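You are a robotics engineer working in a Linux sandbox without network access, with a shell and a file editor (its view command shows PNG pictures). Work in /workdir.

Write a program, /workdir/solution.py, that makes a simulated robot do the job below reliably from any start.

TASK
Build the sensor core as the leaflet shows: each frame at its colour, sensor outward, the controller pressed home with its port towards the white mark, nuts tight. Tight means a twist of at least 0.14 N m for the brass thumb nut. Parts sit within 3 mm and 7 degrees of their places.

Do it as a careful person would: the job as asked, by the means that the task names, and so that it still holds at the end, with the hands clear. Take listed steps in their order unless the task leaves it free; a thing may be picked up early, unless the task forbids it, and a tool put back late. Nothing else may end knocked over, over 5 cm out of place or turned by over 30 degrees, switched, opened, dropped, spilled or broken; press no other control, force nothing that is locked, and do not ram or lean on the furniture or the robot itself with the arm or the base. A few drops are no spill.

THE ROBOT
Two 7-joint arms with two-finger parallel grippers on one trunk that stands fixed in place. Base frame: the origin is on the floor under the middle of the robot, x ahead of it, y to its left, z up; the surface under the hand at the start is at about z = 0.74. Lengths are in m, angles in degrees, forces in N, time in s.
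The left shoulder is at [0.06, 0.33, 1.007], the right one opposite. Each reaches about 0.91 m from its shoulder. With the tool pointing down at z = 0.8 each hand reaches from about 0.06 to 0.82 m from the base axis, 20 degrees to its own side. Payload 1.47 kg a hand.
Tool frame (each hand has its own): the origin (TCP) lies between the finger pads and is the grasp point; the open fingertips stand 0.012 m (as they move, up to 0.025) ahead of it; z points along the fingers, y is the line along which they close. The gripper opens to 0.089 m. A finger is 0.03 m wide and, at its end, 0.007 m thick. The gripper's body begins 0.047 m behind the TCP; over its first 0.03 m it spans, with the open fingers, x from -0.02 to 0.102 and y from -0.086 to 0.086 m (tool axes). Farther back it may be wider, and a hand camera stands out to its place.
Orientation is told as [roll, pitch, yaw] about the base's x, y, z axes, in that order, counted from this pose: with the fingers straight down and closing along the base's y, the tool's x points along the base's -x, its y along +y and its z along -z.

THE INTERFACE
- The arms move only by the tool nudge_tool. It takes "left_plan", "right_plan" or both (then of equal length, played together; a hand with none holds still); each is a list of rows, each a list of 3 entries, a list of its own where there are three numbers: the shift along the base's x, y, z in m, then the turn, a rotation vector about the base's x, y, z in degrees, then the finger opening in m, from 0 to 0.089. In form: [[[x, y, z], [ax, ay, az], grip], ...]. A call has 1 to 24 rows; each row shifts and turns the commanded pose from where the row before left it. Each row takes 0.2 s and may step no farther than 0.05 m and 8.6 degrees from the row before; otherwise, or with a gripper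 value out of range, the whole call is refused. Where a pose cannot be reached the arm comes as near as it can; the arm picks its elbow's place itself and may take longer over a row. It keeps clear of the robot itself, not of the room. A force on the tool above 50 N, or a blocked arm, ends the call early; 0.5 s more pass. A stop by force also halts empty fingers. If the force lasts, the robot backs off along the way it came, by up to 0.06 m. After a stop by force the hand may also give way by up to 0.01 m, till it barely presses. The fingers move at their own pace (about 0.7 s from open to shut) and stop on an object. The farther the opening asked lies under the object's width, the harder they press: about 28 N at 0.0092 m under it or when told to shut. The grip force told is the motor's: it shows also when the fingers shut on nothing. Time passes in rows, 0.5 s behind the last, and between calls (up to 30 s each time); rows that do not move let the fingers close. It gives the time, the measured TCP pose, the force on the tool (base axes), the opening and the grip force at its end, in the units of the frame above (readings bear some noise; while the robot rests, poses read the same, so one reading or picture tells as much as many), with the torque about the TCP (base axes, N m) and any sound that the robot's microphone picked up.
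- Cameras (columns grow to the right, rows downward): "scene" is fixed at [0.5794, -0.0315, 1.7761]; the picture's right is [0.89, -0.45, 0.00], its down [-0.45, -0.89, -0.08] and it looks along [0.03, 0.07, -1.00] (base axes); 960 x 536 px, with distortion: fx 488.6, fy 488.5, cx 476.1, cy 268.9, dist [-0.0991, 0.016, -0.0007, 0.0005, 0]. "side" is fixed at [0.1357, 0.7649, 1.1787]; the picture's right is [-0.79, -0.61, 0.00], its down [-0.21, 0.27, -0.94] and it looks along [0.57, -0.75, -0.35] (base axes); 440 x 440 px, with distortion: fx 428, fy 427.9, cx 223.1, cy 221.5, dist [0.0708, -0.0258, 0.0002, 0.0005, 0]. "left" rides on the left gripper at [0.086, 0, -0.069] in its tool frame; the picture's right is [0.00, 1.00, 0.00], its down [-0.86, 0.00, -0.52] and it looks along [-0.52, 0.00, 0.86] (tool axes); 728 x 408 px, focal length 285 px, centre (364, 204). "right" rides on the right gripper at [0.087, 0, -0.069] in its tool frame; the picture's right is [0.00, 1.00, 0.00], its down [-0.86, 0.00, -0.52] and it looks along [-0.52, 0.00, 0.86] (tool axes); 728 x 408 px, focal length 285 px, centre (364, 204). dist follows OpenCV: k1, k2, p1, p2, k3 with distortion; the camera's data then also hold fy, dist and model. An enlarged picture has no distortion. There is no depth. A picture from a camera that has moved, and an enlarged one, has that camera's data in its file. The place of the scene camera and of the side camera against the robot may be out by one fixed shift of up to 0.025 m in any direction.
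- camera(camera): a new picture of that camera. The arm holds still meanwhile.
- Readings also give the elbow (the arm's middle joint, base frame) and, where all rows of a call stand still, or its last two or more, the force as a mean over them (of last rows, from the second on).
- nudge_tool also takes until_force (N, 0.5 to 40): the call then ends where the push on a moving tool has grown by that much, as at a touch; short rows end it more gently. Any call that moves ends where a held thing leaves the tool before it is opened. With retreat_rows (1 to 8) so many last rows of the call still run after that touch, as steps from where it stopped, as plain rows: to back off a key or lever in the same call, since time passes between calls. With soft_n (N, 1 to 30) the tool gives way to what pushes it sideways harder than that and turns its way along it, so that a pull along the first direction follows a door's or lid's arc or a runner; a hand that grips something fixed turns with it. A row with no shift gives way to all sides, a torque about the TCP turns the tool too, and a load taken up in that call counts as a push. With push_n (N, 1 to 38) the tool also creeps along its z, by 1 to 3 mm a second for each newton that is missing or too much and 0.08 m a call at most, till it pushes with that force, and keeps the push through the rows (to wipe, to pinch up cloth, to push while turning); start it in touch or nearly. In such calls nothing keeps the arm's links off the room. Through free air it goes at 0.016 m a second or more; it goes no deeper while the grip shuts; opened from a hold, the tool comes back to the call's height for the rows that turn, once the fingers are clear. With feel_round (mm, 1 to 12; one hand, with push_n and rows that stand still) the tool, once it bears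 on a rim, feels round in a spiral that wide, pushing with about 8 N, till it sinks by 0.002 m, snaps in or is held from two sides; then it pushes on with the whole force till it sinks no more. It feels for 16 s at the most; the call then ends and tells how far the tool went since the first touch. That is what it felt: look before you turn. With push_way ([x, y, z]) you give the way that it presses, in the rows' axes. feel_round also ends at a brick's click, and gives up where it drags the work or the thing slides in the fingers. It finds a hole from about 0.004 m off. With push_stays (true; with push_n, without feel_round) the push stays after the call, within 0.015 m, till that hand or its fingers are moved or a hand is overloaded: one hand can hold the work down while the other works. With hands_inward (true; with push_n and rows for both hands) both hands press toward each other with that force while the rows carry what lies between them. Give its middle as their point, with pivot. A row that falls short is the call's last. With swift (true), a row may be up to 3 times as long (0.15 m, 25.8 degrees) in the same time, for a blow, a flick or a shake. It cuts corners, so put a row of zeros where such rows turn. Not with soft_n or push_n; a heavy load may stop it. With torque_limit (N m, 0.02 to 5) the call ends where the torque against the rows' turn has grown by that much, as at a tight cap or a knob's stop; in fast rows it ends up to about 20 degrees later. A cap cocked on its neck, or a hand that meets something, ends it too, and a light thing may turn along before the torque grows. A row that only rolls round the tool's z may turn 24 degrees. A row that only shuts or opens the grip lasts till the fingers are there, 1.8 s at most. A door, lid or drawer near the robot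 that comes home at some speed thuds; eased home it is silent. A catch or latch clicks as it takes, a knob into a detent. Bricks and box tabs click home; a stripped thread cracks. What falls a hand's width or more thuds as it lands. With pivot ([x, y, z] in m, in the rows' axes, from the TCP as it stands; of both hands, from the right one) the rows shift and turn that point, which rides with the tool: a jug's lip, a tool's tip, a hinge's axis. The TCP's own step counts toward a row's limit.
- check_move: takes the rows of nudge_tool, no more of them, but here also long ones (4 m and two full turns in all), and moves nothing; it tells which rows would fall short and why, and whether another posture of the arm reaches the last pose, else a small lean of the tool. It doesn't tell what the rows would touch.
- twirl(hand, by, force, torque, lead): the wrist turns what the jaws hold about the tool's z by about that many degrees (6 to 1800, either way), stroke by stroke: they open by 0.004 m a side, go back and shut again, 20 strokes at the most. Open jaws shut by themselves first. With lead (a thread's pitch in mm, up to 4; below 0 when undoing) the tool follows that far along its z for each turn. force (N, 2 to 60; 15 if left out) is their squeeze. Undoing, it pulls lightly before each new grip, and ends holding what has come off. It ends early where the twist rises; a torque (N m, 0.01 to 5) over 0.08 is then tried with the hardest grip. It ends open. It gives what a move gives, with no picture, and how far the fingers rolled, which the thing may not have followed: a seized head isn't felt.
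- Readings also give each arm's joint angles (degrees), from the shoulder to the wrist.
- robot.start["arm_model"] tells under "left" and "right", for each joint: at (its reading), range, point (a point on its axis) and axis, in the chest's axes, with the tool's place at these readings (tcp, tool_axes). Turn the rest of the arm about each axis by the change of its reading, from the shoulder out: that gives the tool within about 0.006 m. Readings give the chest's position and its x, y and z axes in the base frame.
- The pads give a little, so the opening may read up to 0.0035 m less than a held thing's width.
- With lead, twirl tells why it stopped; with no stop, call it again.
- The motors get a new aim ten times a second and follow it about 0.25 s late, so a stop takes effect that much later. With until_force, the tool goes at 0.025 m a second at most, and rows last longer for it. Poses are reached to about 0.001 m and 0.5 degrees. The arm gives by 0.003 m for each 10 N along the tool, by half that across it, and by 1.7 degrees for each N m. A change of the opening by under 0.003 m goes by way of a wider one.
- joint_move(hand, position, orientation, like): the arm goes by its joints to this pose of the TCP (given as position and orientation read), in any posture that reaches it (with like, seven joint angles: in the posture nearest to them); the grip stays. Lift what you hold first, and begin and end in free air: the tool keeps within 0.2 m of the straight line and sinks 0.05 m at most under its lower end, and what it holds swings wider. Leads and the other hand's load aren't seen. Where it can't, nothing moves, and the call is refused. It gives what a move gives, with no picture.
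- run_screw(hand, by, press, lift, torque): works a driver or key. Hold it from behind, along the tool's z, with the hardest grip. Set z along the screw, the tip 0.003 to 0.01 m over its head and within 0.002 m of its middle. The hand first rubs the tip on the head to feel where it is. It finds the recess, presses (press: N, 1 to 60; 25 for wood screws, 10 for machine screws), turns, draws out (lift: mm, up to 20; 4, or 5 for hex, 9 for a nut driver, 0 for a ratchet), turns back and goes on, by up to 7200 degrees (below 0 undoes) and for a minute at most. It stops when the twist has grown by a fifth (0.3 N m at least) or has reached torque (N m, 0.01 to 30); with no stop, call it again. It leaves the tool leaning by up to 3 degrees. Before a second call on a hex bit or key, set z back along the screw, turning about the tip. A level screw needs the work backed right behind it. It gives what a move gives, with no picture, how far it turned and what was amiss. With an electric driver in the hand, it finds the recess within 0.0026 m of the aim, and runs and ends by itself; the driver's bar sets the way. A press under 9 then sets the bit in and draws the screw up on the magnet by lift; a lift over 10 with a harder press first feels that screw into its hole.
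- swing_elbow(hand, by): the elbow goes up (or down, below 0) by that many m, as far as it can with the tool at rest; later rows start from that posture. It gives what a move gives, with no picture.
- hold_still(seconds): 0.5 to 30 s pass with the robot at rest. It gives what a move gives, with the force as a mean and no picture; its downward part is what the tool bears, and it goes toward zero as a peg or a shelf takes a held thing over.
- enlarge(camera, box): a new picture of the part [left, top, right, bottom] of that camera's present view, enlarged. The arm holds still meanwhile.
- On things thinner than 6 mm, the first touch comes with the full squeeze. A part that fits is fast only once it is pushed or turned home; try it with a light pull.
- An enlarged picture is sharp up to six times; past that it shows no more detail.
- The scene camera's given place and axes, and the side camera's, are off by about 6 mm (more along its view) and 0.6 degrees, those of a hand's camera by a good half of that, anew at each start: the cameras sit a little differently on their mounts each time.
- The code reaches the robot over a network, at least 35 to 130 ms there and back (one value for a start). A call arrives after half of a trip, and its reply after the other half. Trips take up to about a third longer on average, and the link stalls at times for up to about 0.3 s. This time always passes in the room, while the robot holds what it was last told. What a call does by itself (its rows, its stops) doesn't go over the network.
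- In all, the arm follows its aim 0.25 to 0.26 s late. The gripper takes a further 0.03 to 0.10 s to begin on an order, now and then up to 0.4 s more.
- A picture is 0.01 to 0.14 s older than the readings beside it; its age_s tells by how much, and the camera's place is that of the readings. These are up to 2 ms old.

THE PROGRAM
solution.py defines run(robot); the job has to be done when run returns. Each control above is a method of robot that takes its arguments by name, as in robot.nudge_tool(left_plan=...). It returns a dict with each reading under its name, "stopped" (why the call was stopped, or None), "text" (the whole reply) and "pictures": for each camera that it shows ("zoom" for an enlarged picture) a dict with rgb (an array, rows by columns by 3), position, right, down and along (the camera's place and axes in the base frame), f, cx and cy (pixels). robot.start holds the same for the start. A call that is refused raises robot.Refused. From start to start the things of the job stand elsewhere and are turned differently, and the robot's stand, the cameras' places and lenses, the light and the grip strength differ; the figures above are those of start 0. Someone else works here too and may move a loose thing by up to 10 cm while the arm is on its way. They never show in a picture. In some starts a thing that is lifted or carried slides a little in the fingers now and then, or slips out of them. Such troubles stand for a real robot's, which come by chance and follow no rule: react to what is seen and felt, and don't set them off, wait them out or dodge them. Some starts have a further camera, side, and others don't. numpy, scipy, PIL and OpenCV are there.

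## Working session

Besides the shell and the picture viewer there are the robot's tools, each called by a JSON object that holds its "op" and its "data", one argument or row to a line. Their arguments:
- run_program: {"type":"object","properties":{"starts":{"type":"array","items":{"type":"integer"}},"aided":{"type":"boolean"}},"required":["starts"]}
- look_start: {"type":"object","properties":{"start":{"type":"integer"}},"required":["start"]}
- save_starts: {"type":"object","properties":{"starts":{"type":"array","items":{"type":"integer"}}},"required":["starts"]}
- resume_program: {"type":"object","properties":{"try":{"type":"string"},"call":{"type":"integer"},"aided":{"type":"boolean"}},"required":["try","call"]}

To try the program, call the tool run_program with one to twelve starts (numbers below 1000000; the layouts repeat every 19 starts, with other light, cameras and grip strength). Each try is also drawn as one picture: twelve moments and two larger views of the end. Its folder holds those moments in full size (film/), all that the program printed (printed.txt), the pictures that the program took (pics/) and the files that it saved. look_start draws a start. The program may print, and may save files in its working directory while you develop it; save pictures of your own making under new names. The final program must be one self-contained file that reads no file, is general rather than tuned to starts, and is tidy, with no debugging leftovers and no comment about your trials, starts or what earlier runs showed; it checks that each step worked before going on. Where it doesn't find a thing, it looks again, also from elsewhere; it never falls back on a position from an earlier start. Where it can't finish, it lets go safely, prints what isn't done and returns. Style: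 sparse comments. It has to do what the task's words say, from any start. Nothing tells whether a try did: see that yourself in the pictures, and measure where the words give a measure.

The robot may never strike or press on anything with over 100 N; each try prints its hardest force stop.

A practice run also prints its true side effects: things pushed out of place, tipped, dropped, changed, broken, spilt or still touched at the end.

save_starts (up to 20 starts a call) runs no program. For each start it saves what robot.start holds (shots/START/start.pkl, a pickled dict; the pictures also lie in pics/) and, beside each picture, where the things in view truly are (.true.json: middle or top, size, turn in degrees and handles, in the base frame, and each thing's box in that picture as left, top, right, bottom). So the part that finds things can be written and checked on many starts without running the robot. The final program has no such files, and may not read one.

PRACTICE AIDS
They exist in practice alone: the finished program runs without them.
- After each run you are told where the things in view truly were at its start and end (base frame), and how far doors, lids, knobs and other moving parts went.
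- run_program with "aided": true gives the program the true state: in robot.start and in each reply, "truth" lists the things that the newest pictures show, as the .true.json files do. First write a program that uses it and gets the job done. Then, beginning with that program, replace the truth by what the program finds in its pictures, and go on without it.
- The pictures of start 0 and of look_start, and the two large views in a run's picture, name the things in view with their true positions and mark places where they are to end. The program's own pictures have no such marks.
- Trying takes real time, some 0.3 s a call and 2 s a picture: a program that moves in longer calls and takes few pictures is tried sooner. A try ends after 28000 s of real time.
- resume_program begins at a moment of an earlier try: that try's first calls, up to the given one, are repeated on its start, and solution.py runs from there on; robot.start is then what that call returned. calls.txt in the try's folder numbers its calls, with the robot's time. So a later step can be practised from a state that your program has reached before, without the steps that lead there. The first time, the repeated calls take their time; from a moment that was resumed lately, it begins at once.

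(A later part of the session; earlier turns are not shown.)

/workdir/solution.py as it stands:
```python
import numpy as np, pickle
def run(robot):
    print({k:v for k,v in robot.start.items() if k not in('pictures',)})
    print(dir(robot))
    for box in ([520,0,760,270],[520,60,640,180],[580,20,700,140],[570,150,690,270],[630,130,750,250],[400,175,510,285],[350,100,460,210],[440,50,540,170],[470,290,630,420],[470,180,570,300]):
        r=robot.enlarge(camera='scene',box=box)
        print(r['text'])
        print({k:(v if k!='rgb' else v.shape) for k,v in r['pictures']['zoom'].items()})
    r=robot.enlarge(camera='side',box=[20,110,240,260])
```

View /workdir/runs/002_start0/pics/001_zoom.png

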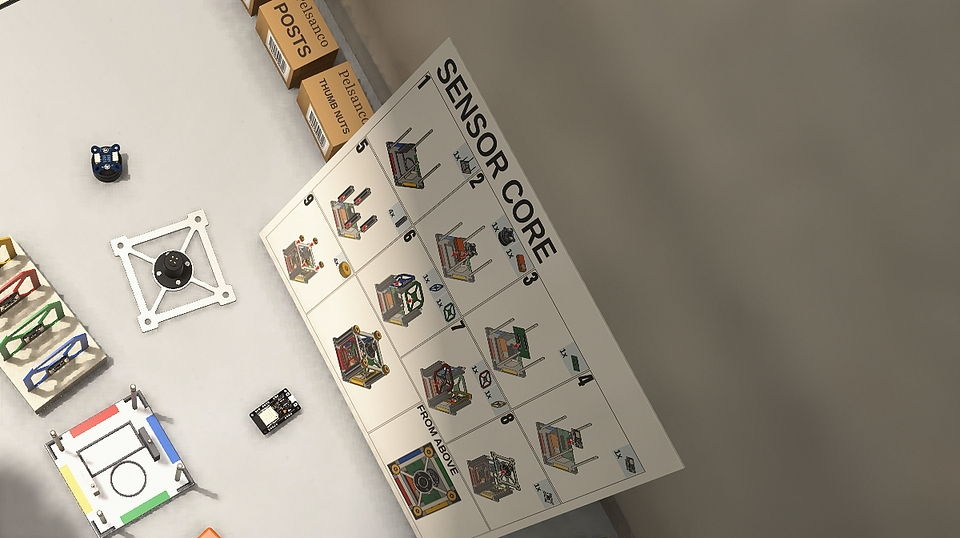

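View /workdir/runs/002_start0/pics/006_zoom.png

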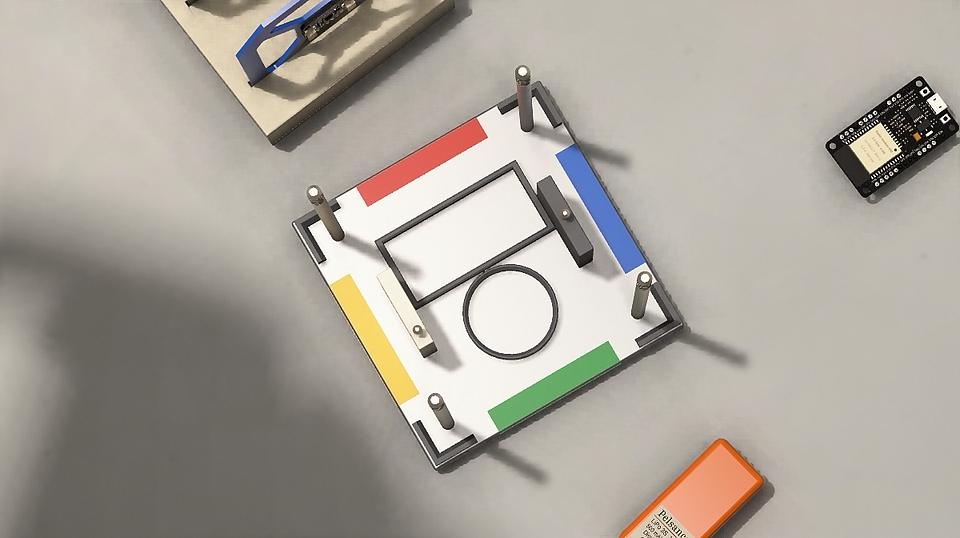

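View /workdir/runs/002_start0/pics/009_zoom.png

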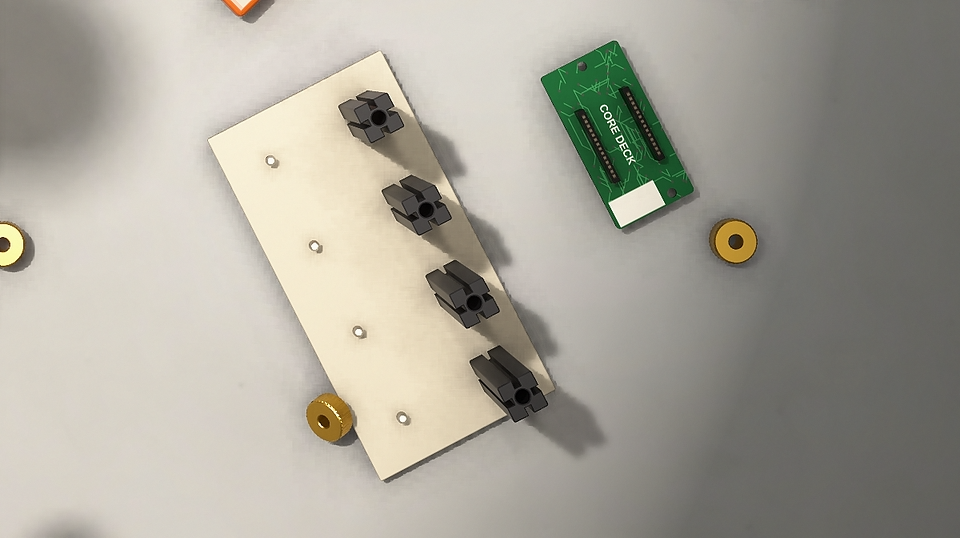

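View /workdir/runs/002_start0/pics/011_zoom.png

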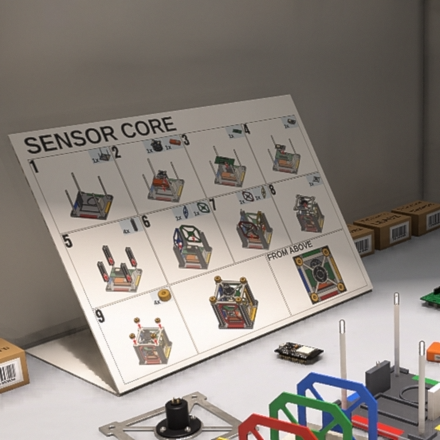

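```bash
cd /workdir; cat > mont.py <<'E'
import sys,cv2,numpy as np
def mont(files,out,cols,scale=1.0,crop=None):
    ims=[]
    for f in files:
        im=cv2.imread(f)
        if crop: im=im[crop[1]:crop[3],crop[0]:crop[2]]
        im=cv2.resize(im,None,fx=scale,fy=scale,interpolation=cv2.INTER_AREA if scale<1 else cv2.INTER_CUBIC)
        cv2.putText(im,f[-28:],(3,14),0,0.45,(255,0,255),1)
        ims.append(im)
    h=max(i.shape[0] for i in ims);w=max(i.shape[1] for i in ims)
    rows=(len(ims)+cols-1)//cols
    M=np.zeros((rows*h,cols*w,3),np.uint8)
    for k,i in enumerate(ims): M[(k//cols)*h:(k//cols)*h+i.shape[0],(k%cols)*w:(k%cols)*w+i.shape[1]]=i
    cv2.imwrite(out,M)
if __name__=='__main__':
    mont(sys.argv[4:],sys.argv[1],int(sys.argv[2]),float(sys.argv[3]))
E
mkdir -p v; python3 mont.py v/a.png 3 0.66 $(for i in 1 2 3 4 5 6 7 8 9; do echo shots/$i/pics/000_scene.png; done)
python3 mont.py v/b.png 3 0.66 $(for i in 10 11 12 13 14 15 16 17 18; do echo shots/$i/pics/000_scene.png; done)
python3 - <<'E'
import json,pickle,os
for i in range(19):
    s=pickle.load(open(f'shots/{i}/start.pkl','rb'))
    T={}
    for c in s['pictures']:
        for t in json.load(open(f'shots/{i}/pics/000_{c}.true.json'))['things']:
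            T[(t['name'],tuple(t['centre']))]=t
    p=s['pictures']['scene']
    print(i,list(s['pictures']),s['left_position'],s['right_position'],p['position'],p['along'],p['f'],p['rgb'].shape,s['pictures']['left']['rgb'].shape,s['pictures']['left']['f'])
    print('   ','; '.join(f"{t['name'].split()[0] if 'frame' in t['name'] else t['name'].split()[-1]} {t['centre'][0]:.2f},{t['centre'][1]:.2f},{t['centre'][2]:.3f} {t['yaw']:.0f}"+(f" T{t['tilt']}" if t['tilt']>1 else '') for t in T.values()))
E
```

```text
0 ['scene', 'right', 'left', 'side'] [0.4051, 0.2238, 1.0657] [0.3783, -0.1016, 1.0829] [ 0.5794 -0.0315  1.7761] [ 0.0344  0.068  -0.9971] 488.6 (536, 960, 3) (408, 728, 3) 285.1
    base 0.62,0.12,0.793 -177; yellow 0.59,0.37,0.786 11; red 0.59,0.33,0.786 11; green 0.60,0.28,0.786 11; blue 0.61,0.24,0.786 11; post 0.66,-0.10,0.790 -90; post 0.66,-0.15,0.790 -90; post 0.66,-0.20,0.790 -90; post 0.66,-0.25,0.790 -90; pack 0.65,-0.01,0.748 -163; motor 0.77,0.43,0.753 158; board 0.77,-0.17,0.755 -90; top 0.78,0.29,0.755 82; nut 0.42,-0.03,0.746 149; nut 0.47,-0.08,0.746 -30; nut 0.58,-0.23,0.750 151 T45
1 ['scene', 'right', 'left', 'side'] [0.3819, 0.0865, 1.0871] [0.3774, -0.2674, 1.0797] [ 0.7179 -0.3257  1.7344] [-0.2533  0.2142 -0.9434] 510.2 (536, 960, 3) (408, 728, 3) 285.1
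    base 0.59,-0.11,0.793 -79; yellow 0.42,0.21,0.786 26; red 0.44,0.17,0.786 26; green 0.46,0.13,0.786 26; blue 0.48,0.09,0.786 26; post 0.46,-0.17,0.790 -98; post 0.45,-0.21,0.790 -98; post 0.45,-0.26,0.790 -98; post 0.44,-0.31,0.790 -98; pack 0.42,-0.02,0.748 81; motor 0.62,0.01,0.753 -180; board 0.70,-0.34,0.755 -94; top 0.62,0.20,0.755 85; nut 0.41,-0.16,0.754 -98; nut 0.61,-0.22,0.746 -55; nut 0.40,-0.26,0.754 -98
2 ['scene', 'right', 'left', 'side'] [0.4269, 0.1784, 1.0476] [0.4326, -0.1648, 1.0305] [ 0.5625 -0.0497  1.7709] [ 0.0246  0.1232 -0.9921] 477.9 (536, 960, 3) (408, 728, 3) 285.1
    base 0.54,0.10,0.793 -38; yellow 0.50,0.36,0.786 -1; red 0.49,0.31,0.786 -1; green 0.49,0.27,0.786 -1; blue 0.49,0.23,0.786 -1; post 0.61,-0.10,0.790 -89; post 0.61,-0.15,0.790 -89; post 0.61,-0.19,0.790 -89; post 0.61,-0.24,0.790 -89; pack 0.74,0.08,0.748 -20; motor 0.71,-0.09,0.753 -171; board 0.74,-0.17,0.755 -62; top 0.73,0.36,0.755 79; nut 0.47,-0.06,0.746 61; nut 0.51,-0.18,0.746 -66 T180; nut 0.49,-0.24,0.746 -93
3 ['scene', 'right', 'left', 'side'] [0.4463, 0.2387, 0.9897] [0.4464, -0.1217, 0.9914] [0.7575 0.1769 1.6985] [-0.2975 -0.1397 -0.9444] 532.6 (536, 960, 3) (408, 728, 3) 285.1
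    base 0.42,0.12,0.793 -79; yellow 0.51,0.40,0.786 -2; red 0.51,0.36,0.786 -2; green 0.51,0.32,0.786 -2; blue 0.51,0.27,0.786 -2; post 0.58,-0.09,0.790 -93; post 0.58,-0.14,0.790 -93; post 0.58,-0.18,0.790 -93; post 0.57,-0.23,0.790 -93; pack 0.48,-0.00,0.748 -117; motor 0.56,0.07,0.753 -57; board 0.73,-0.13,0.755 -86; top 0.64,0.35,0.755 -91; nut 0.42,-0.11,0.746 -81; nut 0.36,-0.08,0.746 173; nut 0.42,-0.33,0.746 -73
4 ['scene', 'right', 'left', 'side'] [0.4064, 0.2213, 1.0818] [0.3786, -0.1, 1.0736] [0.4374 0.2728 1.7258] [ 0.1509 -0.2714 -0.9505] 558.9 (536, 960, 3) (408, 728, 3) 285.1
    base 0.48,0.07,0.793 -154; yellow 0.59,0.35,0.786 -28; red 0.56,0.31,0.786 -28; green 0.54,0.27,0.786 -28; blue 0.52,0.23,0.786 -28; post 0.62,-0.08,0.790 -89; post 0.62,-0.12,0.790 -89; post 0.62,-0.17,0.790 -89; post 0.62,-0.22,0.790 -89; pack 0.70,-0.28,0.748 -177; motor 0.69,0.21,0.753 177; board 0.76,-0.10,0.755 -62; top 0.72,0.31,0.755 -96; nut 0.41,-0.10,0.746 -119; nut 0.47,-0.20,0.746 -129; nut 0.54,-0.18,0.750 34 T48
5 ['scene', 'right', 'left', 'side'] [0.4157, 0.3417, 1.0341] [0.4907, -0.0722, 0.9842] [0.6661 0.3516 1.7075] [-0.2062 -0.3104 -0.928 ] 490.3 (536, 960, 3) (408, 728, 3) 285.1
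    base 0.41,0.14,0.793 65; yellow 0.45,0.42,0.786 21; red 0.47,0.38,0.786 21; green 0.48,0.34,0.786 21; blue 0.50,0.30,0.786 21; post 0.53,-0.07,0.790 -96; post 0.52,-0.12,0.790 -96; post 0.52,-0.16,0.790 -96; post 0.51,-0.21,0.790 -96; pack 0.70,-0.03,0.748 131; motor 0.74,0.21,0.753 159; board 0.68,-0.14,0.755 -115; top 0.67,0.36,0.755 7; nut 0.71,0.15,0.746 -18; nut 0.54,0.00,0.746 -46; nut 0.46,-0.08,0.754 -53
6 ['scene', 'right', 'left', 'side'] [0.3718, 0.123, 1.0887] [0.4316, -0.2712, 1.0768] [0.3851 0.1542 1.7078] [ 0.1893 -0.2418 -0.9517] 490.2 (536, 960, 3) (408, 728, 3) 285.1
    base 0.62,-0.03,0.793 97; yellow 0.43,0.25,0.786 35; red 0.46,0.21,0.786 35; green 0.49,0.18,0.786 35; blue 0.51,0.14,0.786 35; post 0.63,-0.23,0.790 -93; post 0.63,-0.28,0.790 -93; post 0.63,-0.33,0.790 -93; post 0.62,-0.38,0.790 -93; pack 0.41,-0.01,0.748 156; motor 0.66,0.27,0.753 161; board 0.76,-0.28,0.755 -59; top 0.73,0.15,0.755 -94; nut 0.57,-0.14,0.746 98; nut 0.40,-0.16,0.746 117; nut 0.57,-0.33,0.754 -93
7 ['scene', 'right', 'left', 'side'] [0.4285, 0.1746, 1.0453] [0.4094, -0.216, 1.033] [ 0.3831 -0.0173  1.7543] [ 0.2142 -0.0195 -0.9766] 559.0 (536, 960, 3) (408, 728, 3) 285.1
    base 0.69,0.01,0.793 -106; yellow 0.55,0.27,0.786 2; red 0.56,0.22,0.786 2; green 0.56,0.18,0.786 2; blue 0.56,0.14,0.786 2; post 0.66,-0.20,0.790 -90; post 0.66,-0.25,0.790 -90; post 0.66,-0.30,0.790 -90; post 0.66,-0.35,0.790 -90; pack 0.60,-0.46,0.748 -93; motor 0.76,-0.17,0.753 83; board 0.82,-0.28,0.755 -68; top 0.73,0.25,0.755 -115; nut 0.56,-0.11,0.746 7; nut 0.48,-0.12,0.746 173; nut 0.59,-0.26,0.754 -109
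8 ['scene', 'right', 'left', 'side'] [0.4564, 0.2022, 0.9958] [0.4382, -0.1489, 1.0552] [0.1354 0.206  2.0901] [ 0.2607 -0.066  -0.9632] 667.5 (536, 960, 3) (408, 728, 3) 285.1
    base 0.45,0.08,0.793 137; yellow 0.45,0.38,0.786 -26; red 0.43,0.34,0.786 -26; green 0.41,0.30,0.786 -26; blue 0.39,0.26,0.786 -26; post 0.57,-0.04,0.790 -86; post 0.57,-0.09,0.790 -86; post 0.58,-0.14,0.790 -86; post 0.58,-0.19,0.790 -86; pack 0.72,-0.03,0.748 -39; motor 0.55,0.51,0.753 -77; board 0.69,-0.14,0.755 -64; top 0.65,0.30,0.755 -93; nut 0.41,-0.12,0.746 28; nut 0.39,-0.05,0.746 -27; nut 0.54,-0.14,0.754 162
9 ['scene', 'right', 'left', 'side'] [0.4757, 0.2429, 1.0151] [0.4347, -0.1597, 1.0672] [0.411  0.1523 1.7692] [ 0.1707 -0.078  -0.9822] 572.8 (536, 960, 3) (408, 728, 3) 285.1
    base 0.57,0.08,0.793 17; yellow 0.59,0.35,0.786 -16; red 0.58,0.31,0.786 -16; green 0.57,0.26,0.786 -16; blue 0.56,0.22,0.786 -16; post 0.63,-0.15,0.790 -87; post 0.63,-0.20,0.790 -87; post 0.64,-0.24,0.790 -87; post 0.64,-0.29,0.790 -87; pack 0.77,0.16,0.748 -41; motor 0.58,0.47,0.753 88; board 0.72,-0.15,0.755 -86; top 0.74,0.34,0.755 14; nut 0.68,-0.01,0.746 -148; nut 0.59,-0.13,0.754 121; nut 0.39,-0.14,0.746 176
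10 ['scene', 'right', 'left', 'side'] [0.4305, 0.2596, 1.0471] [0.4216, -0.1912, 1.0773] [0.2076 0.1036 1.7631] [ 0.2756 -0.0916 -0.9569] 579.3 (536, 960, 3) (408, 728, 3) 285.1
    base 0.57,0.07,0.793 176; yellow 0.45,0.38,0.786 9; red 0.46,0.34,0.786 9; green 0.47,0.30,0.786 9; blue 0.47,0.25,0.786 9; post 0.59,-0.11,0.790 -99; post 0.58,-0.15,0.790 -99; post 0.57,-0.20,0.790 -99; post 0.56,-0.25,0.790 -99; pack 0.75,-0.26,0.748 147; motor 0.45,0.11,0.753 -175; board 0.69,-0.13,0.755 -120; top 0.66,0.26,0.755 -46; nut 0.41,-0.11,0.746 84; nut 0.41,-0.05,0.746 -73; nut 0.52,-0.20,0.754 -99
11 ['scene', 'right', 'left', 'side'] [0.3708, 0.1258, 1.0776] [0.4203, -0.1941, 1.015] [0.3698 0.2429 1.7233] [ 0.1288 -0.2638 -0.9559] 531.2 (536, 960, 3) (408, 728, 3) 285.1
    base 0.42,0.06,0.793 -80; yellow 0.52,0.36,0.786 -11; red 0.51,0.32,0.786 -11; green 0.50,0.28,0.786 -11; blue 0.50,0.23,0.786 -11; post 0.53,-0.15,0.790 -111; post 0.52,-0.19,0.790 -111; post 0.50,-0.24,0.790 -111; post 0.48,-0.28,0.790 -111; pack 0.74,-0.21,0.748 -101; motor 0.60,-0.03,0.753 -169; board 0.62,-0.24,0.755 -109; top 0.69,0.21,0.755 100; nut 0.59,-0.12,0.746 178; nut 0.47,-0.16,0.754 -7; nut 0.45,-0.22,0.754 -111
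12 ['scene', 'right', 'left', 'side'] [0.4174, 0.1997, 1.0826] [0.4048, -0.2242, 1.0818] [ 0.3982 -0.1745  1.7497] [ 0.1752  0.2749 -0.9454] 602.9 (536, 960, 3) (408, 728, 3) 285.1
    base 0.60,0.02,0.793 -87; yellow 0.49,0.34,0.786 21; red 0.50,0.30,0.786 21; green 0.52,0.26,0.786 21; blue 0.54,0.22,0.786 21; post 0.61,-0.15,0.790 -90; post 0.61,-0.20,0.790 -90; post 0.61,-0.25,0.790 -90; post 0.61,-0.30,0.790 -90; pack 0.47,-0.03,0.748 172; motor 0.71,-0.14,0.753 -64; board 0.76,-0.23,0.755 -101; top 0.72,0.25,0.755 -110; nut 0.38,-0.09,0.746 37; nut 0.53,-0.24,0.750 -128 T53; nut 0.50,-0.16,0.746 59
13 ['scene', 'right', 'left', 'side'] [0.4156, 0.2036, 1.0376] [0.4411, -0.1397, 1.0079] [0.3245 0.2774 1.725 ] [ 0.2106 -0.2936 -0.9325] 541.6 (536, 960, 3) (408, 728, 3) 285.1
    base 0.50,0.04,0.793 -132; yellow 0.50,0.36,0.786 6; red 0.50,0.32,0.786 6; green 0.51,0.28,0.786 6; blue 0.51,0.23,0.786 6; post 0.58,-0.12,0.790 -86; post 0.58,-0.17,0.790 -86; post 0.59,-0.22,0.790 -86; post 0.59,-0.27,0.790 -86; pack 0.66,-0.34,0.748 -48; motor 0.71,-0.10,0.753 21; board 0.70,-0.21,0.755 -106; top 0.64,0.27,0.755 -85; nut 0.36,-0.01,0.746 -58; nut 0.45,-0.15,0.746 73; nut 0.55,-0.20,0.754 -73
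14 ['scene', 'right', 'left', 'side'] [0.3991, 0.2342, 1.0788] [0.4561, -0.0787, 0.9839] [0.3532 0.0135 1.7626] [ 0.2666  0.1122 -0.9573] 582.1 (536, 960, 3) (408, 728, 3) 285.1
    base 0.50,0.16,0.793 50; yellow 0.59,0.42,0.786 -32; red 0.57,0.38,0.786 -32; green 0.55,0.34,0.786 -32; blue 0.52,0.30,0.786 -32; post 0.62,-0.06,0.790 -81; post 0.62,-0.10,0.790 -81; post 0.63,-0.15,0.790 -81; post 0.64,-0.20,0.790 -81; pack 0.68,0.09,0.748 6; motor 0.75,0.31,0.753 165; board 0.77,-0.13,0.755 -103; top 0.74,0.41,0.755 -89; nut 0.46,-0.01,0.746 -91; nut 0.59,-0.14,0.754 163; nut 0.43,-0.07,0.746 88
15 ['scene', 'right', 'left', 'side'] [0.3793, 0.265, 1.0791] [0.4406, -0.142, 1.0468] [ 0.3809 -0.0213  1.7753] [ 0.2237  0.0684 -0.9722] 620.1 (536, 960, 3) (408, 728, 3) 285.1
    base 0.53,0.12,0.793 -117; yellow 0.52,0.39,0.786 4; red 0.52,0.34,0.786 4; green 0.52,0.30,0.786 4; blue 0.53,0.25,0.786 4; post 0.57,-0.14,0.790 -83; post 0.57,-0.19,0.790 -83; post 0.58,-0.23,0.790 -83; post 0.58,-0.28,0.790 -83; pack 0.34,-0.04,0.748 4; motor 0.66,0.20,0.753 63; board 0.66,-0.16,0.755 -74; top 0.68,0.44,0.755 -38; nut 0.39,0.09,0.746 -115; nut 0.52,-0.01,0.746 -112; nut 0.59,-0.04,0.746 14
16 ['scene', 'right', 'left', 'side'] [0.4531, 0.0938, 1.0285] [0.354, -0.2979, 1.0928] [ 0.7437 -0.0435  1.7727] [-0.2621 -0.0488 -0.9638] 597.5 (536, 960, 3) (408, 728, 3) 285.1
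    base 0.50,-0.09,0.793 43; yellow 0.46,0.21,0.786 31; red 0.48,0.17,0.786 31; green 0.51,0.14,0.786 31; blue 0.53,0.10,0.786 31; post 0.49,-0.25,0.790 -90; post 0.49,-0.30,0.790 -90; post 0.49,-0.35,0.790 -90; post 0.49,-0.40,0.790 -90; pack 0.64,-0.01,0.748 172; motor 0.68,-0.16,0.753 142; board 0.69,-0.31,0.755 -96; top 0.69,0.24,0.755 177; nut 0.58,-0.29,0.746 -108; nut 0.44,-0.30,0.754 -90; nut 0.59,-0.34,0.746 36
17 ['scene', 'right', 'left', 'side'] [0.3958, 0.2397, 1.074] [0.447, -0.1198, 0.9979] [0.367  0.1083 1.7449] [ 0.1601 -0.0714 -0.9845] 579.4 (536, 960, 3) (408, 728, 3) 285.1
    base 0.51,0.12,0.793 -147; yellow 0.54,0.37,0.786 0; red 0.54,0.32,0.786 0; green 0.54,0.28,0.786 0; blue 0.54,0.24,0.786 0; post 0.57,-0.09,0.790 -92; post 0.57,-0.14,0.790 -92; post 0.57,-0.18,0.790 -92; post 0.57,-0.23,0.790 -92; pack 0.71,-0.06,0.748 90; motor 0.46,0.43,0.753 -114; board 0.68,-0.17,0.755 -116; top 0.66,0.36,0.755 -86; nut 0.54,0.00,0.746 62; nut 0.38,-0.04,0.746 -124; nut 0.39,-0.15,0.746 -129
18 ['scene', 'right', 'left', 'side'] [0.4379, 0.1496, 1.0323] [0.4138, -0.2074, 1.0508] [0.6372 0.0357 1.7671] [-0.146  -0.0159 -0.9892] 570.4 (536, 960, 3) (408, 728, 3) 285.1
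    base 0.50,0.03,0.793 -55; yellow 0.47,0.35,0.786 3; red 0.47,0.31,0.786 3; green 0.47,0.26,0.786 3; blue 0.47,0.22,0.786 3; post 0.56,-0.12,0.790 -89; post 0.56,-0.17,0.790 -89; post 0.56,-0.22,0.790 -89; post 0.56,-0.27,0.790 -89; pack 0.71,-0.05,0.748 -32; motor 0.57,0.17,0.753 -153; board 0.71,-0.24,0.755 -91; top 0.64,0.32,0.755 -70; nut 0.49,-0.12,0.754 -175; nut 0.31,-0.07,0.746 133; nut 0.32,-0.22,0.746 90
```

View /workdir/v/a.png

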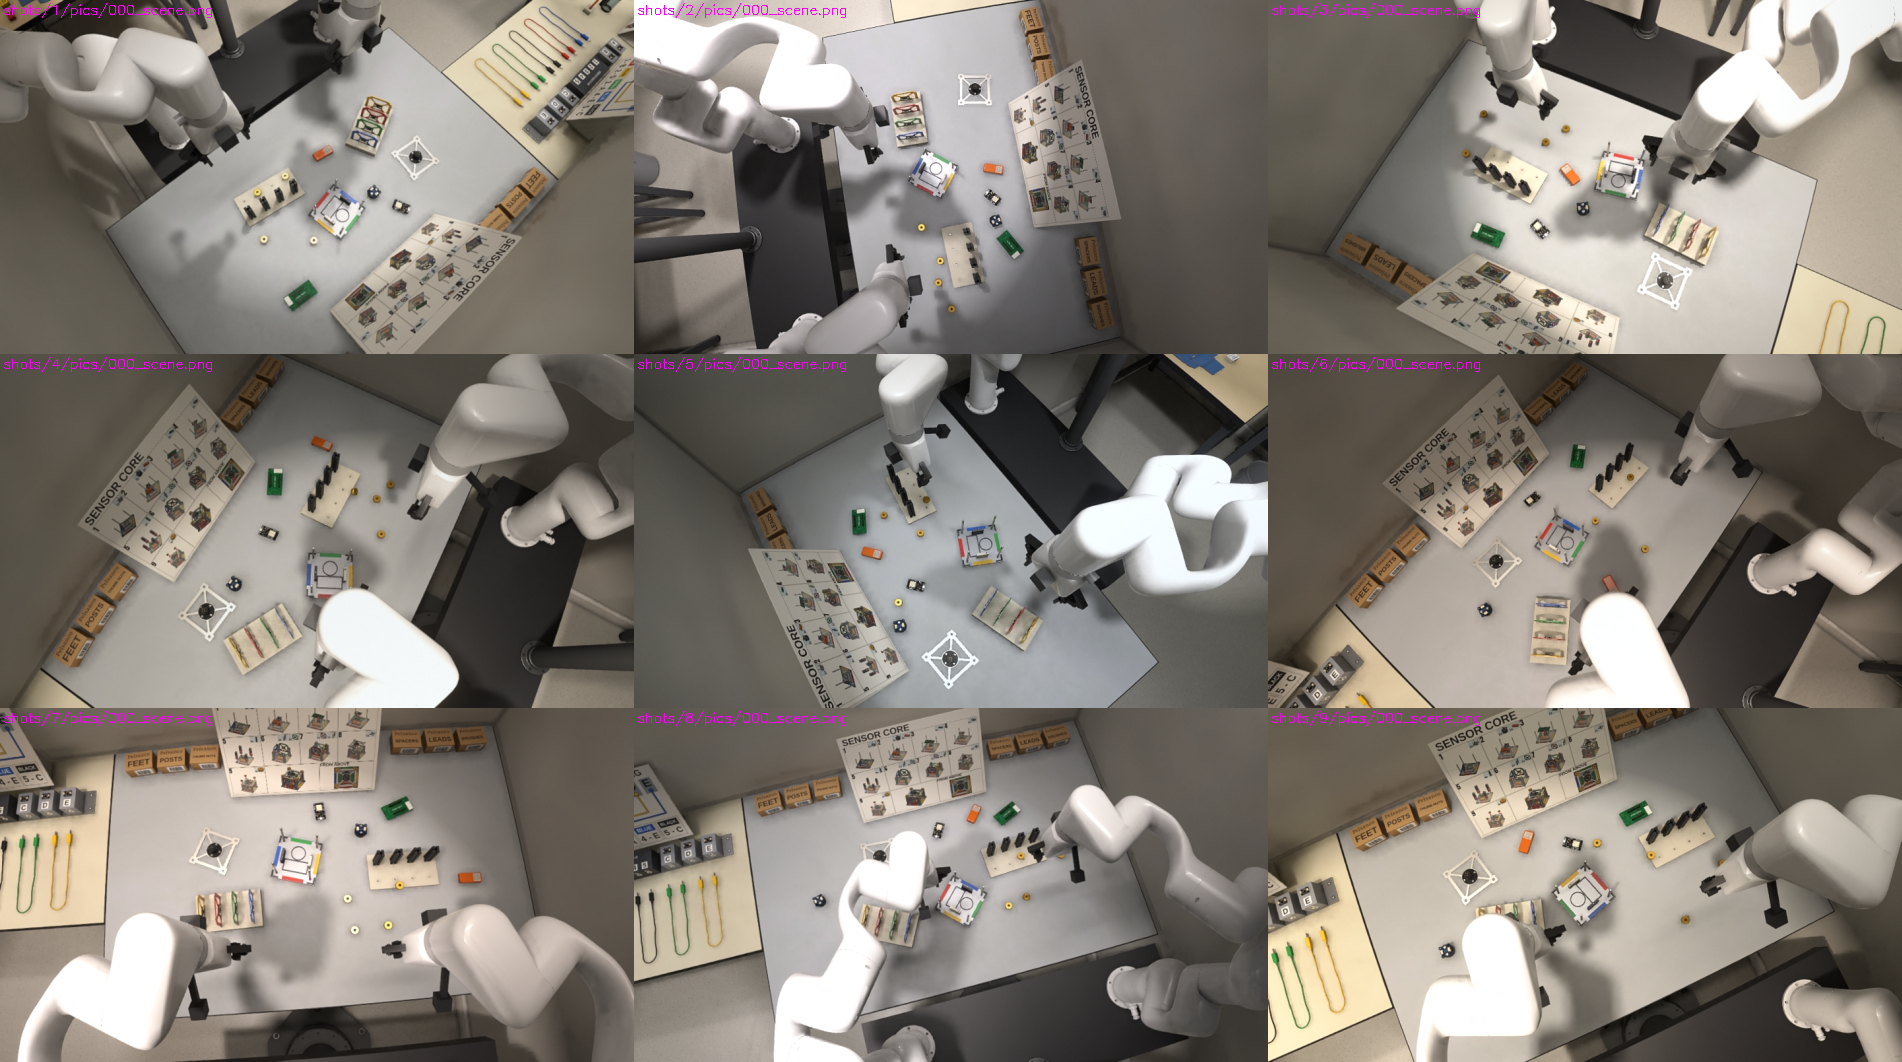

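View /workdir/v/b.png

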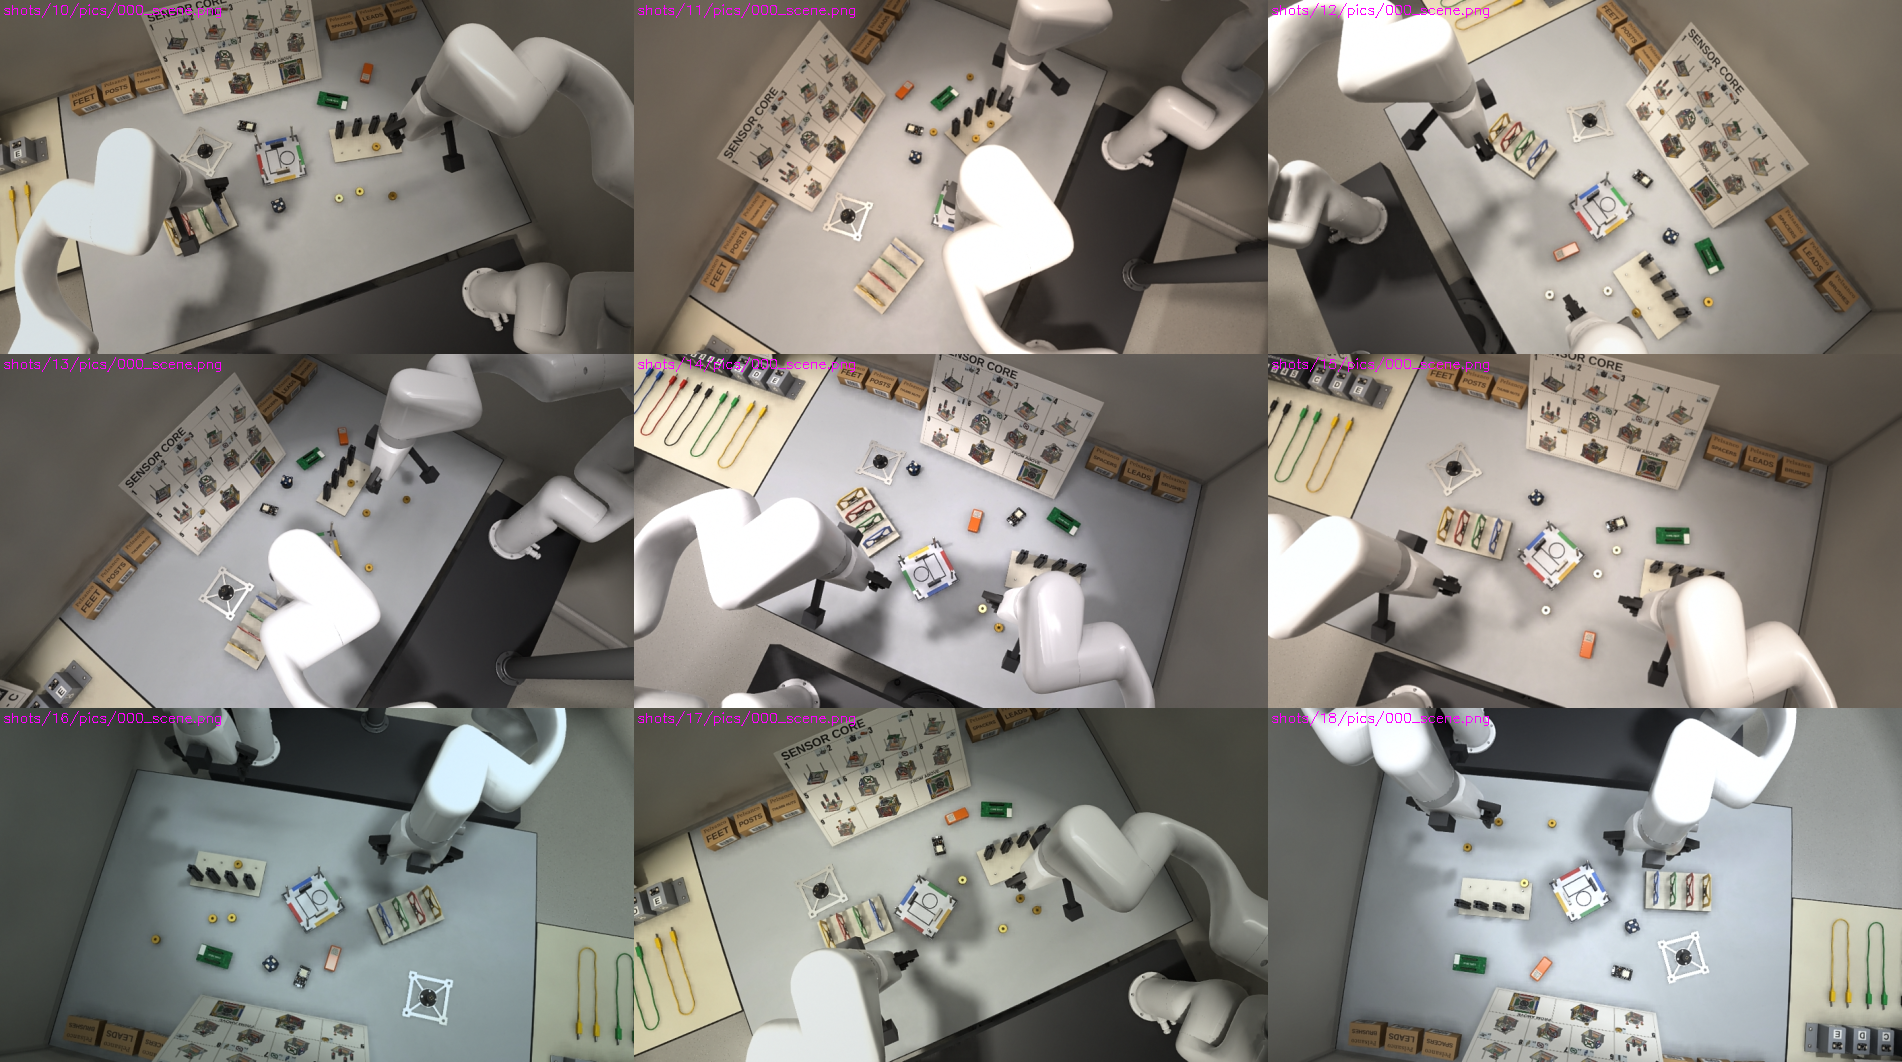

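```bash
cd /workdir; cat > lib0.py <<'E'
import numpy as np, pickle, cv2
from scipy.spatial.transform import Rotation as Rot
R0=np.diag([-1.,1,-1])
def rpy(r,p,y): return Rot.from_euler('xyz',[r,p,y],degrees=True).as_matrix()@R0
class Arm:
    def __init__(s,robot,name,st):
        s.r=robot;s.n=name;s.st=st;s.grip=st['last'][name+'_finger_gap']
        s.grip=min(s.grip,0.089)
    def pose(s):
        l=s.st['last'];return np.array(l[s.n+'_position']),rpy(*l[s.n+'_orientation'])
    def call(s,rows,**k):
        r=s.r.nudge_tool(**{s.n+'_plan':rows},**k);s.st['last']=r;return r
    def go(s,p=None,R=None,grip=None,step=0.04,rstep=8,**k):
        p0,Ra=s.pose()
        p=p0 if p is None else np.array(p,float);R=Ra if R is None else R
        if grip is not None:s.grip=grip
        d=p-p0;w=Rot.from_matrix(R@Ra.T).as_rotvec(degrees=True)
        n=int(max(1,np.ceil(np.linalg.norm(d)/step),np.ceil(np.linalg.norm(w)/rstep)))
        rows=[[(d/n).tolist(),(w/n).tolist(),s.grip]]*n
        while rows:
            r=s.call(rows[:24],**k);rows=rows[24:]
            if r['stopped']:break
        p1,R1=s.pose()
        print(s.n,'go',np.round(p,4),'err',np.round((p1-p)*1000,1),np.round(Rot.from_matrix(R1@R.T).as_rotvec(degrees=True),1),'F',r[s.n+'_ft_force'],'gap',r[s.n+'_finger_gap'],r['stopped'],'t',r['time'],list(r.get('pictures',{})))
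        return r
E
cat lib0.py - > solution.py <<'E'
def run(robot):
    st={'last':robot.start};L=Arm(robot,'left',st);R=Arm(robot,'right',st)
    L.go([0.35,0.45,1.07])
    r=R.go([0.62,0.06,1.02],rpy(0,-20,0))
    print(r['text'])
    r=robot.camera(camera='right');print(r['text'],r.keys())
    for x in range(3):
        for y in range(2):
            robot.enlarge(camera='right',box=[180+x*120,60+y*90,180+x*120+180,60+y*90+100])
E
```

```text
(no output)
```

{"op": "run_program", "data": {
  "starts": [0]
}}

```text
start 0: the program ran to its end; ended at 5 s after 9 calls; force stops 0; side effects: none; picture: runs/003_start0/film.png
truly, at the start (base frame, m): core base middle [0.623, 0.12, 0.793], turned -177.0 degrees; yellow sensor frame middle [0.586, 0.371, 0.786], turned 11.0 degrees; red sensor frame middle [0.594, 0.328, 0.786], turned 11.0 degrees; green sensor frame middle [0.603, 0.285, 0.786], turned 11.0 degrees; blue sensor frame middle [0.611, 0.241, 0.786], turned 11.0 degrees; black corner post middle [0.661, -0.103, 0.79], turned -90.0 degrees; black corner post middle [0.661, -0.151, 0.79], turned -90.0 degrees; black corner post middle [0.661, -0.199, 0.79], turned -90.0 degrees; black corner post middle [0.661, -0.247, 0.79], turned -90.0 degrees; orange battery pack middle [0.654, -0.01, 0.748], turned -163.0 degrees; drive motor middle [0.766, 0.435, 0.753], turned 158.0 degrees; green deck board middle [0.772, -0.171, 0.755], turned -90.0 degrees; top frame middle [0.778, 0.292, 0.755], turned 82.0 degrees; brass thumb nut middle [0.422, -0.032, 0.746], turned 149.0 degrees; brass thumb nut middle [0.469, -0.079, 0.746], turned -30.0 degrees; brass thumb nut middle [0.578, -0.23, 0.75], turned 151.0 degrees
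truly, at the end (base frame, m): core base middle [0.623, 0.12, 0.793], turned -177.0 degrees; yellow sensor frame middle [0.586, 0.371, 0.786], turned 11.0 degrees; red sensor frame middle [0.594, 0.328, 0.786], turned 11.0 degrees; green sensor frame middle [0.603, 0.285, 0.786], turned 11.0 degrees; blue sensor frame middle [0.611, 0.241, 0.786], turned 11.0 degrees; black corner post middle [0.661, -0.103, 0.79], turned -90.0 degrees; black corner post middle [0.661, -0.151, 0.79], turned -90.0 degrees; black corner post middle [0.661, -0.199, 0.79], turned -90.0 degrees; black corner post middle [0.661, -0.247, 0.79], turned -90.0 degrees; orange battery pack middle [0.654, -0.01, 0.748], turned -163.0 degrees; drive motor middle [0.766, 0.435, 0.753], turned 158.0 degrees; green deck board middle [0.772, -0.171, 0.755], turned -90.0 degrees; top frame middle [0.778, 0.292, 0.755], turned 82.0 degrees; brass thumb nut middle [0.422, -0.032, 0.746], turned 149.0 degrees; brass thumb nut middle [0.469, -0.079, 0.746], turned -30.0 degrees; brass thumb nut middle [0.578, -0.23, 0.75], turned 151.0 degrees
left go [0.35 0.45 1.07] err [ 1.3 -0.6  0.2] [-0.2 -0.1 -0.1] F [1.1, -0.6, -0.3] gap 0.0891 None t 1.8 []
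right go [0.62 0.06 1.02] err [-1.4 -0.5  3. ] [0.1 0.3 0. ] F [0.6, 0.4, 1.4] gap 0.0887 None t 4.0 []
time: 4.0
left_position: [0.3516, 0.4489, 1.0701]
left_orientation: [0.1, -0.1, 0.1]
left_ft_force: [0.4, -0.2, 0.5]
left_torque: [0.01, -0.02, 0.0]
left_finger_gap: 0.0891
left_grip_force: 0.1
left_joint angles: [61.9, -64.2, -45.1, 125.0, -41.5, 105.7, -155.1]
left_elbow: [-0.0247, 0.5677, 1.1665]
right_position: [0.6186, 0.0595, 1.023]
right_orientation: [0.1, -19.7, 0.0]
right_ft_force: [0.6, 0.4, 1.4]
right_torque: [0.01, 0.07, -0.01]
right_finger_gap: 0.0887
right_grip_force: 0.0
right_joint angles: [44.7, 29.7, -8.8, 73.3, -8.6, 61.7, -139.3]
right_elbow: [0.1988, -0.2022, 1.2368]
right joints allow a turn about the tool's z of: [340.0, -40.0]
chest position: [0.0, -0.0001, 1.0069]
chest axes: [[1.0, 0.0, 0.0001], [0.0, 1.0, 0.0], [-0.0001, 0.0, 1.0]]
taken dict_keys(['stopped', 'text', 'taken', 'pictures'])
```

```bash
cd /workdir; ls runs/003_start0/pics; cat runs/003_start0/calls.txt | cut -c1-200; python3 mont.py v/a.png 2 1 runs/003_start0/pics/001_right.png runs/003_start0/pics/00[2-7]_zoom.png
```

```text
000_left.json
000_left.png
000_right.json
000_right.png
000_scene.json
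000_scene.png
000_side.json
000_side.png
003_right.json
003_right.png
004_zoom.json
004_zoom.png
005_zoom.json
005_zoom.png
006_zoom.json
006_zoom.png
007_zoom.json
007_zoom.png
008_zoom.json
008_zoom.png
009_zoom.json
009_zoom.png
1 1.8 s nudge_tool
2 4.0 s nudge_tool
3 4.2 s camera
4 4.3 s enlarge
5 4.5 s enlarge
6 4.6 s enlarge
7 4.7 s enlarge
8 4.8 s enlarge
9 5.0 s enlarge[ WARN:0@0.016] global loadsave.cpp:275 findDecoder imread_('runs/003_start0/pics/001_right.png'): can't open/read file: check file path/integrity
Traceback (most recent call last):
  File "/workdir/mont.py", line 16, in <module>
    mont(sys.argv[4:],sys.argv[1],int(sys.argv[2]),float(sys.argv[3]))
    ~~~~^^^^^^^^^^^^^^^^^^^^^^^^^^^^^^^^^^^^^^^^^^^^^^^^^^^^^^^^^^^^^^
  File "/workdir/mont.py", line 7, in mont
    im=cv2.resize(im,None,fx=scale,fy=scale,interpolation=cv2.INTER_AREA if scale<1 else cv2.INTER_CUBIC)
cv2.error: OpenCV(4.12.0) /io/opencv/modules/imgproc/src/resize.cpp:4208: error: (-215:Assertion failed) !ssize.empty() in function 'resize'
```

View /workdir/v/a.png

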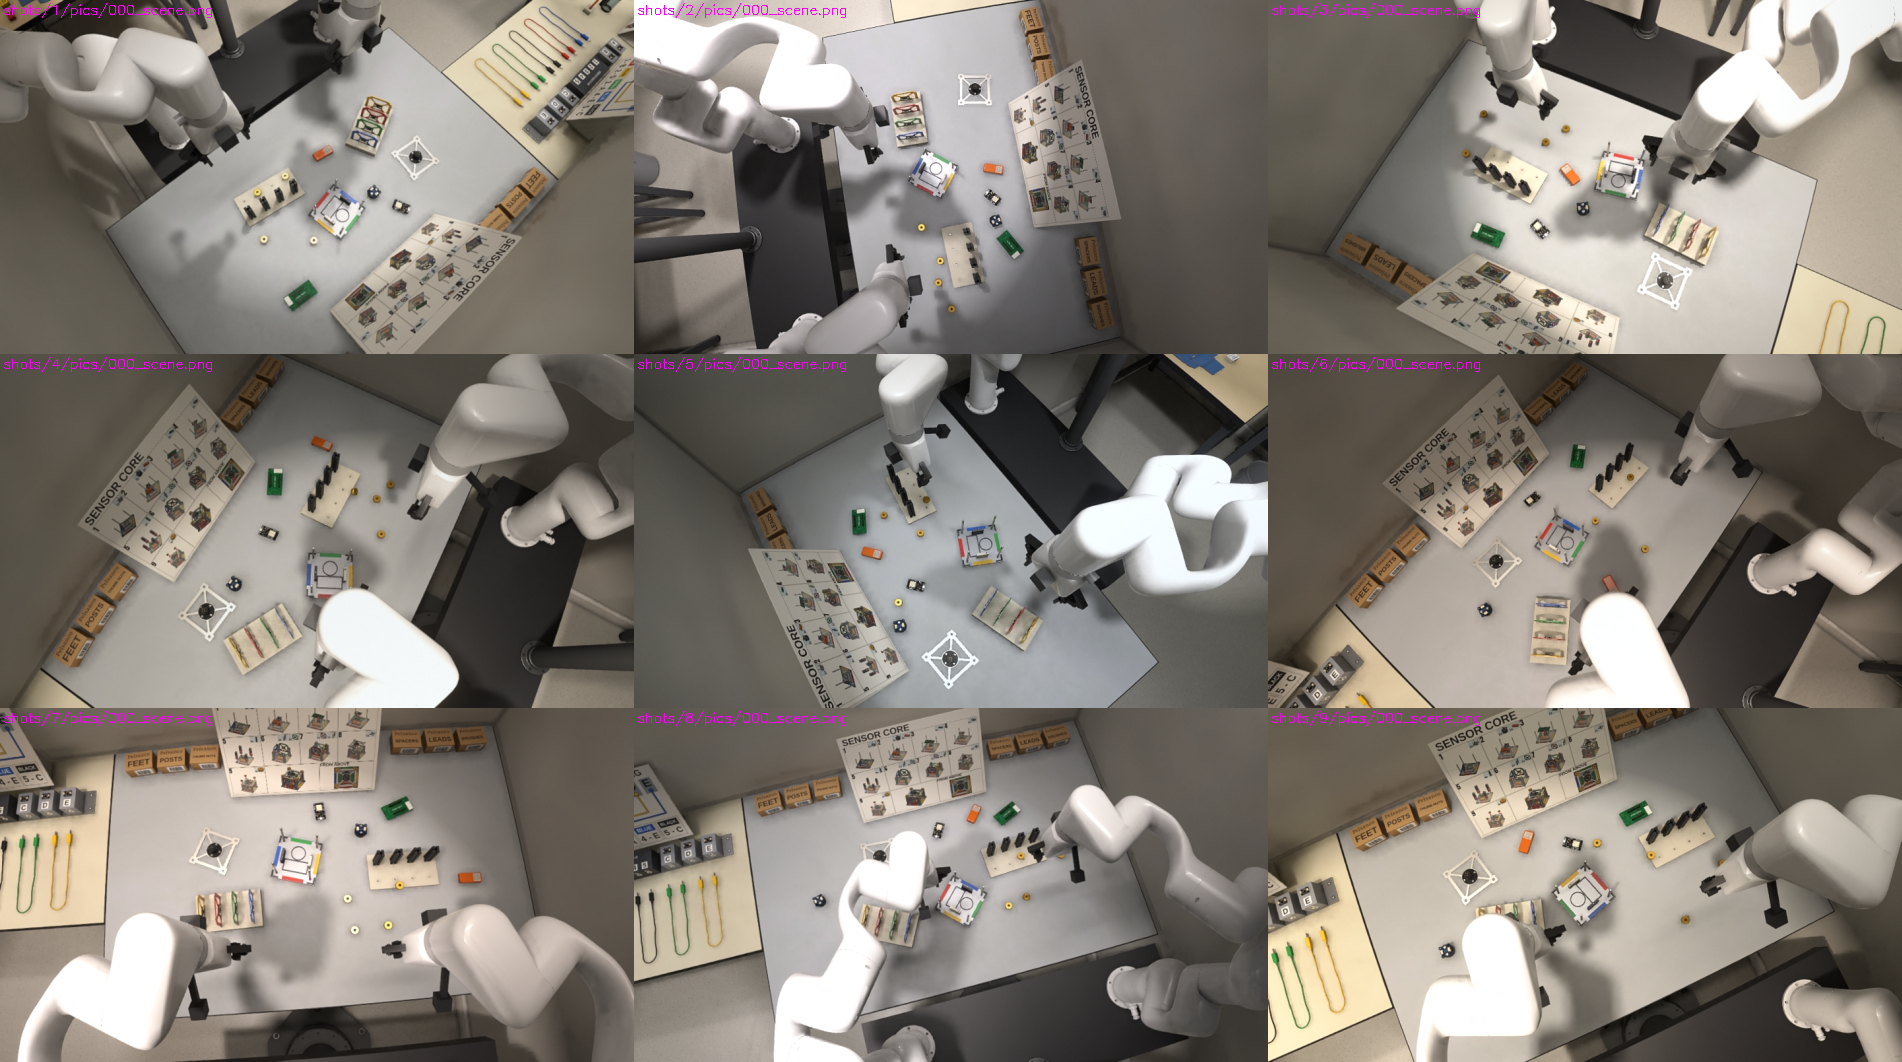

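```bash
cd /workdir; python3 - <<'E'
import cv2,numpy as np
d='runs/003_start0/pics/'
ims=[cv2.imread(d+f)[::-1,::-1] for f in ['003_right.png','007_zoom.png']]
cv2.imwrite('v/a.png',np.hstack(ims))
E
```

```text
(no output)
```

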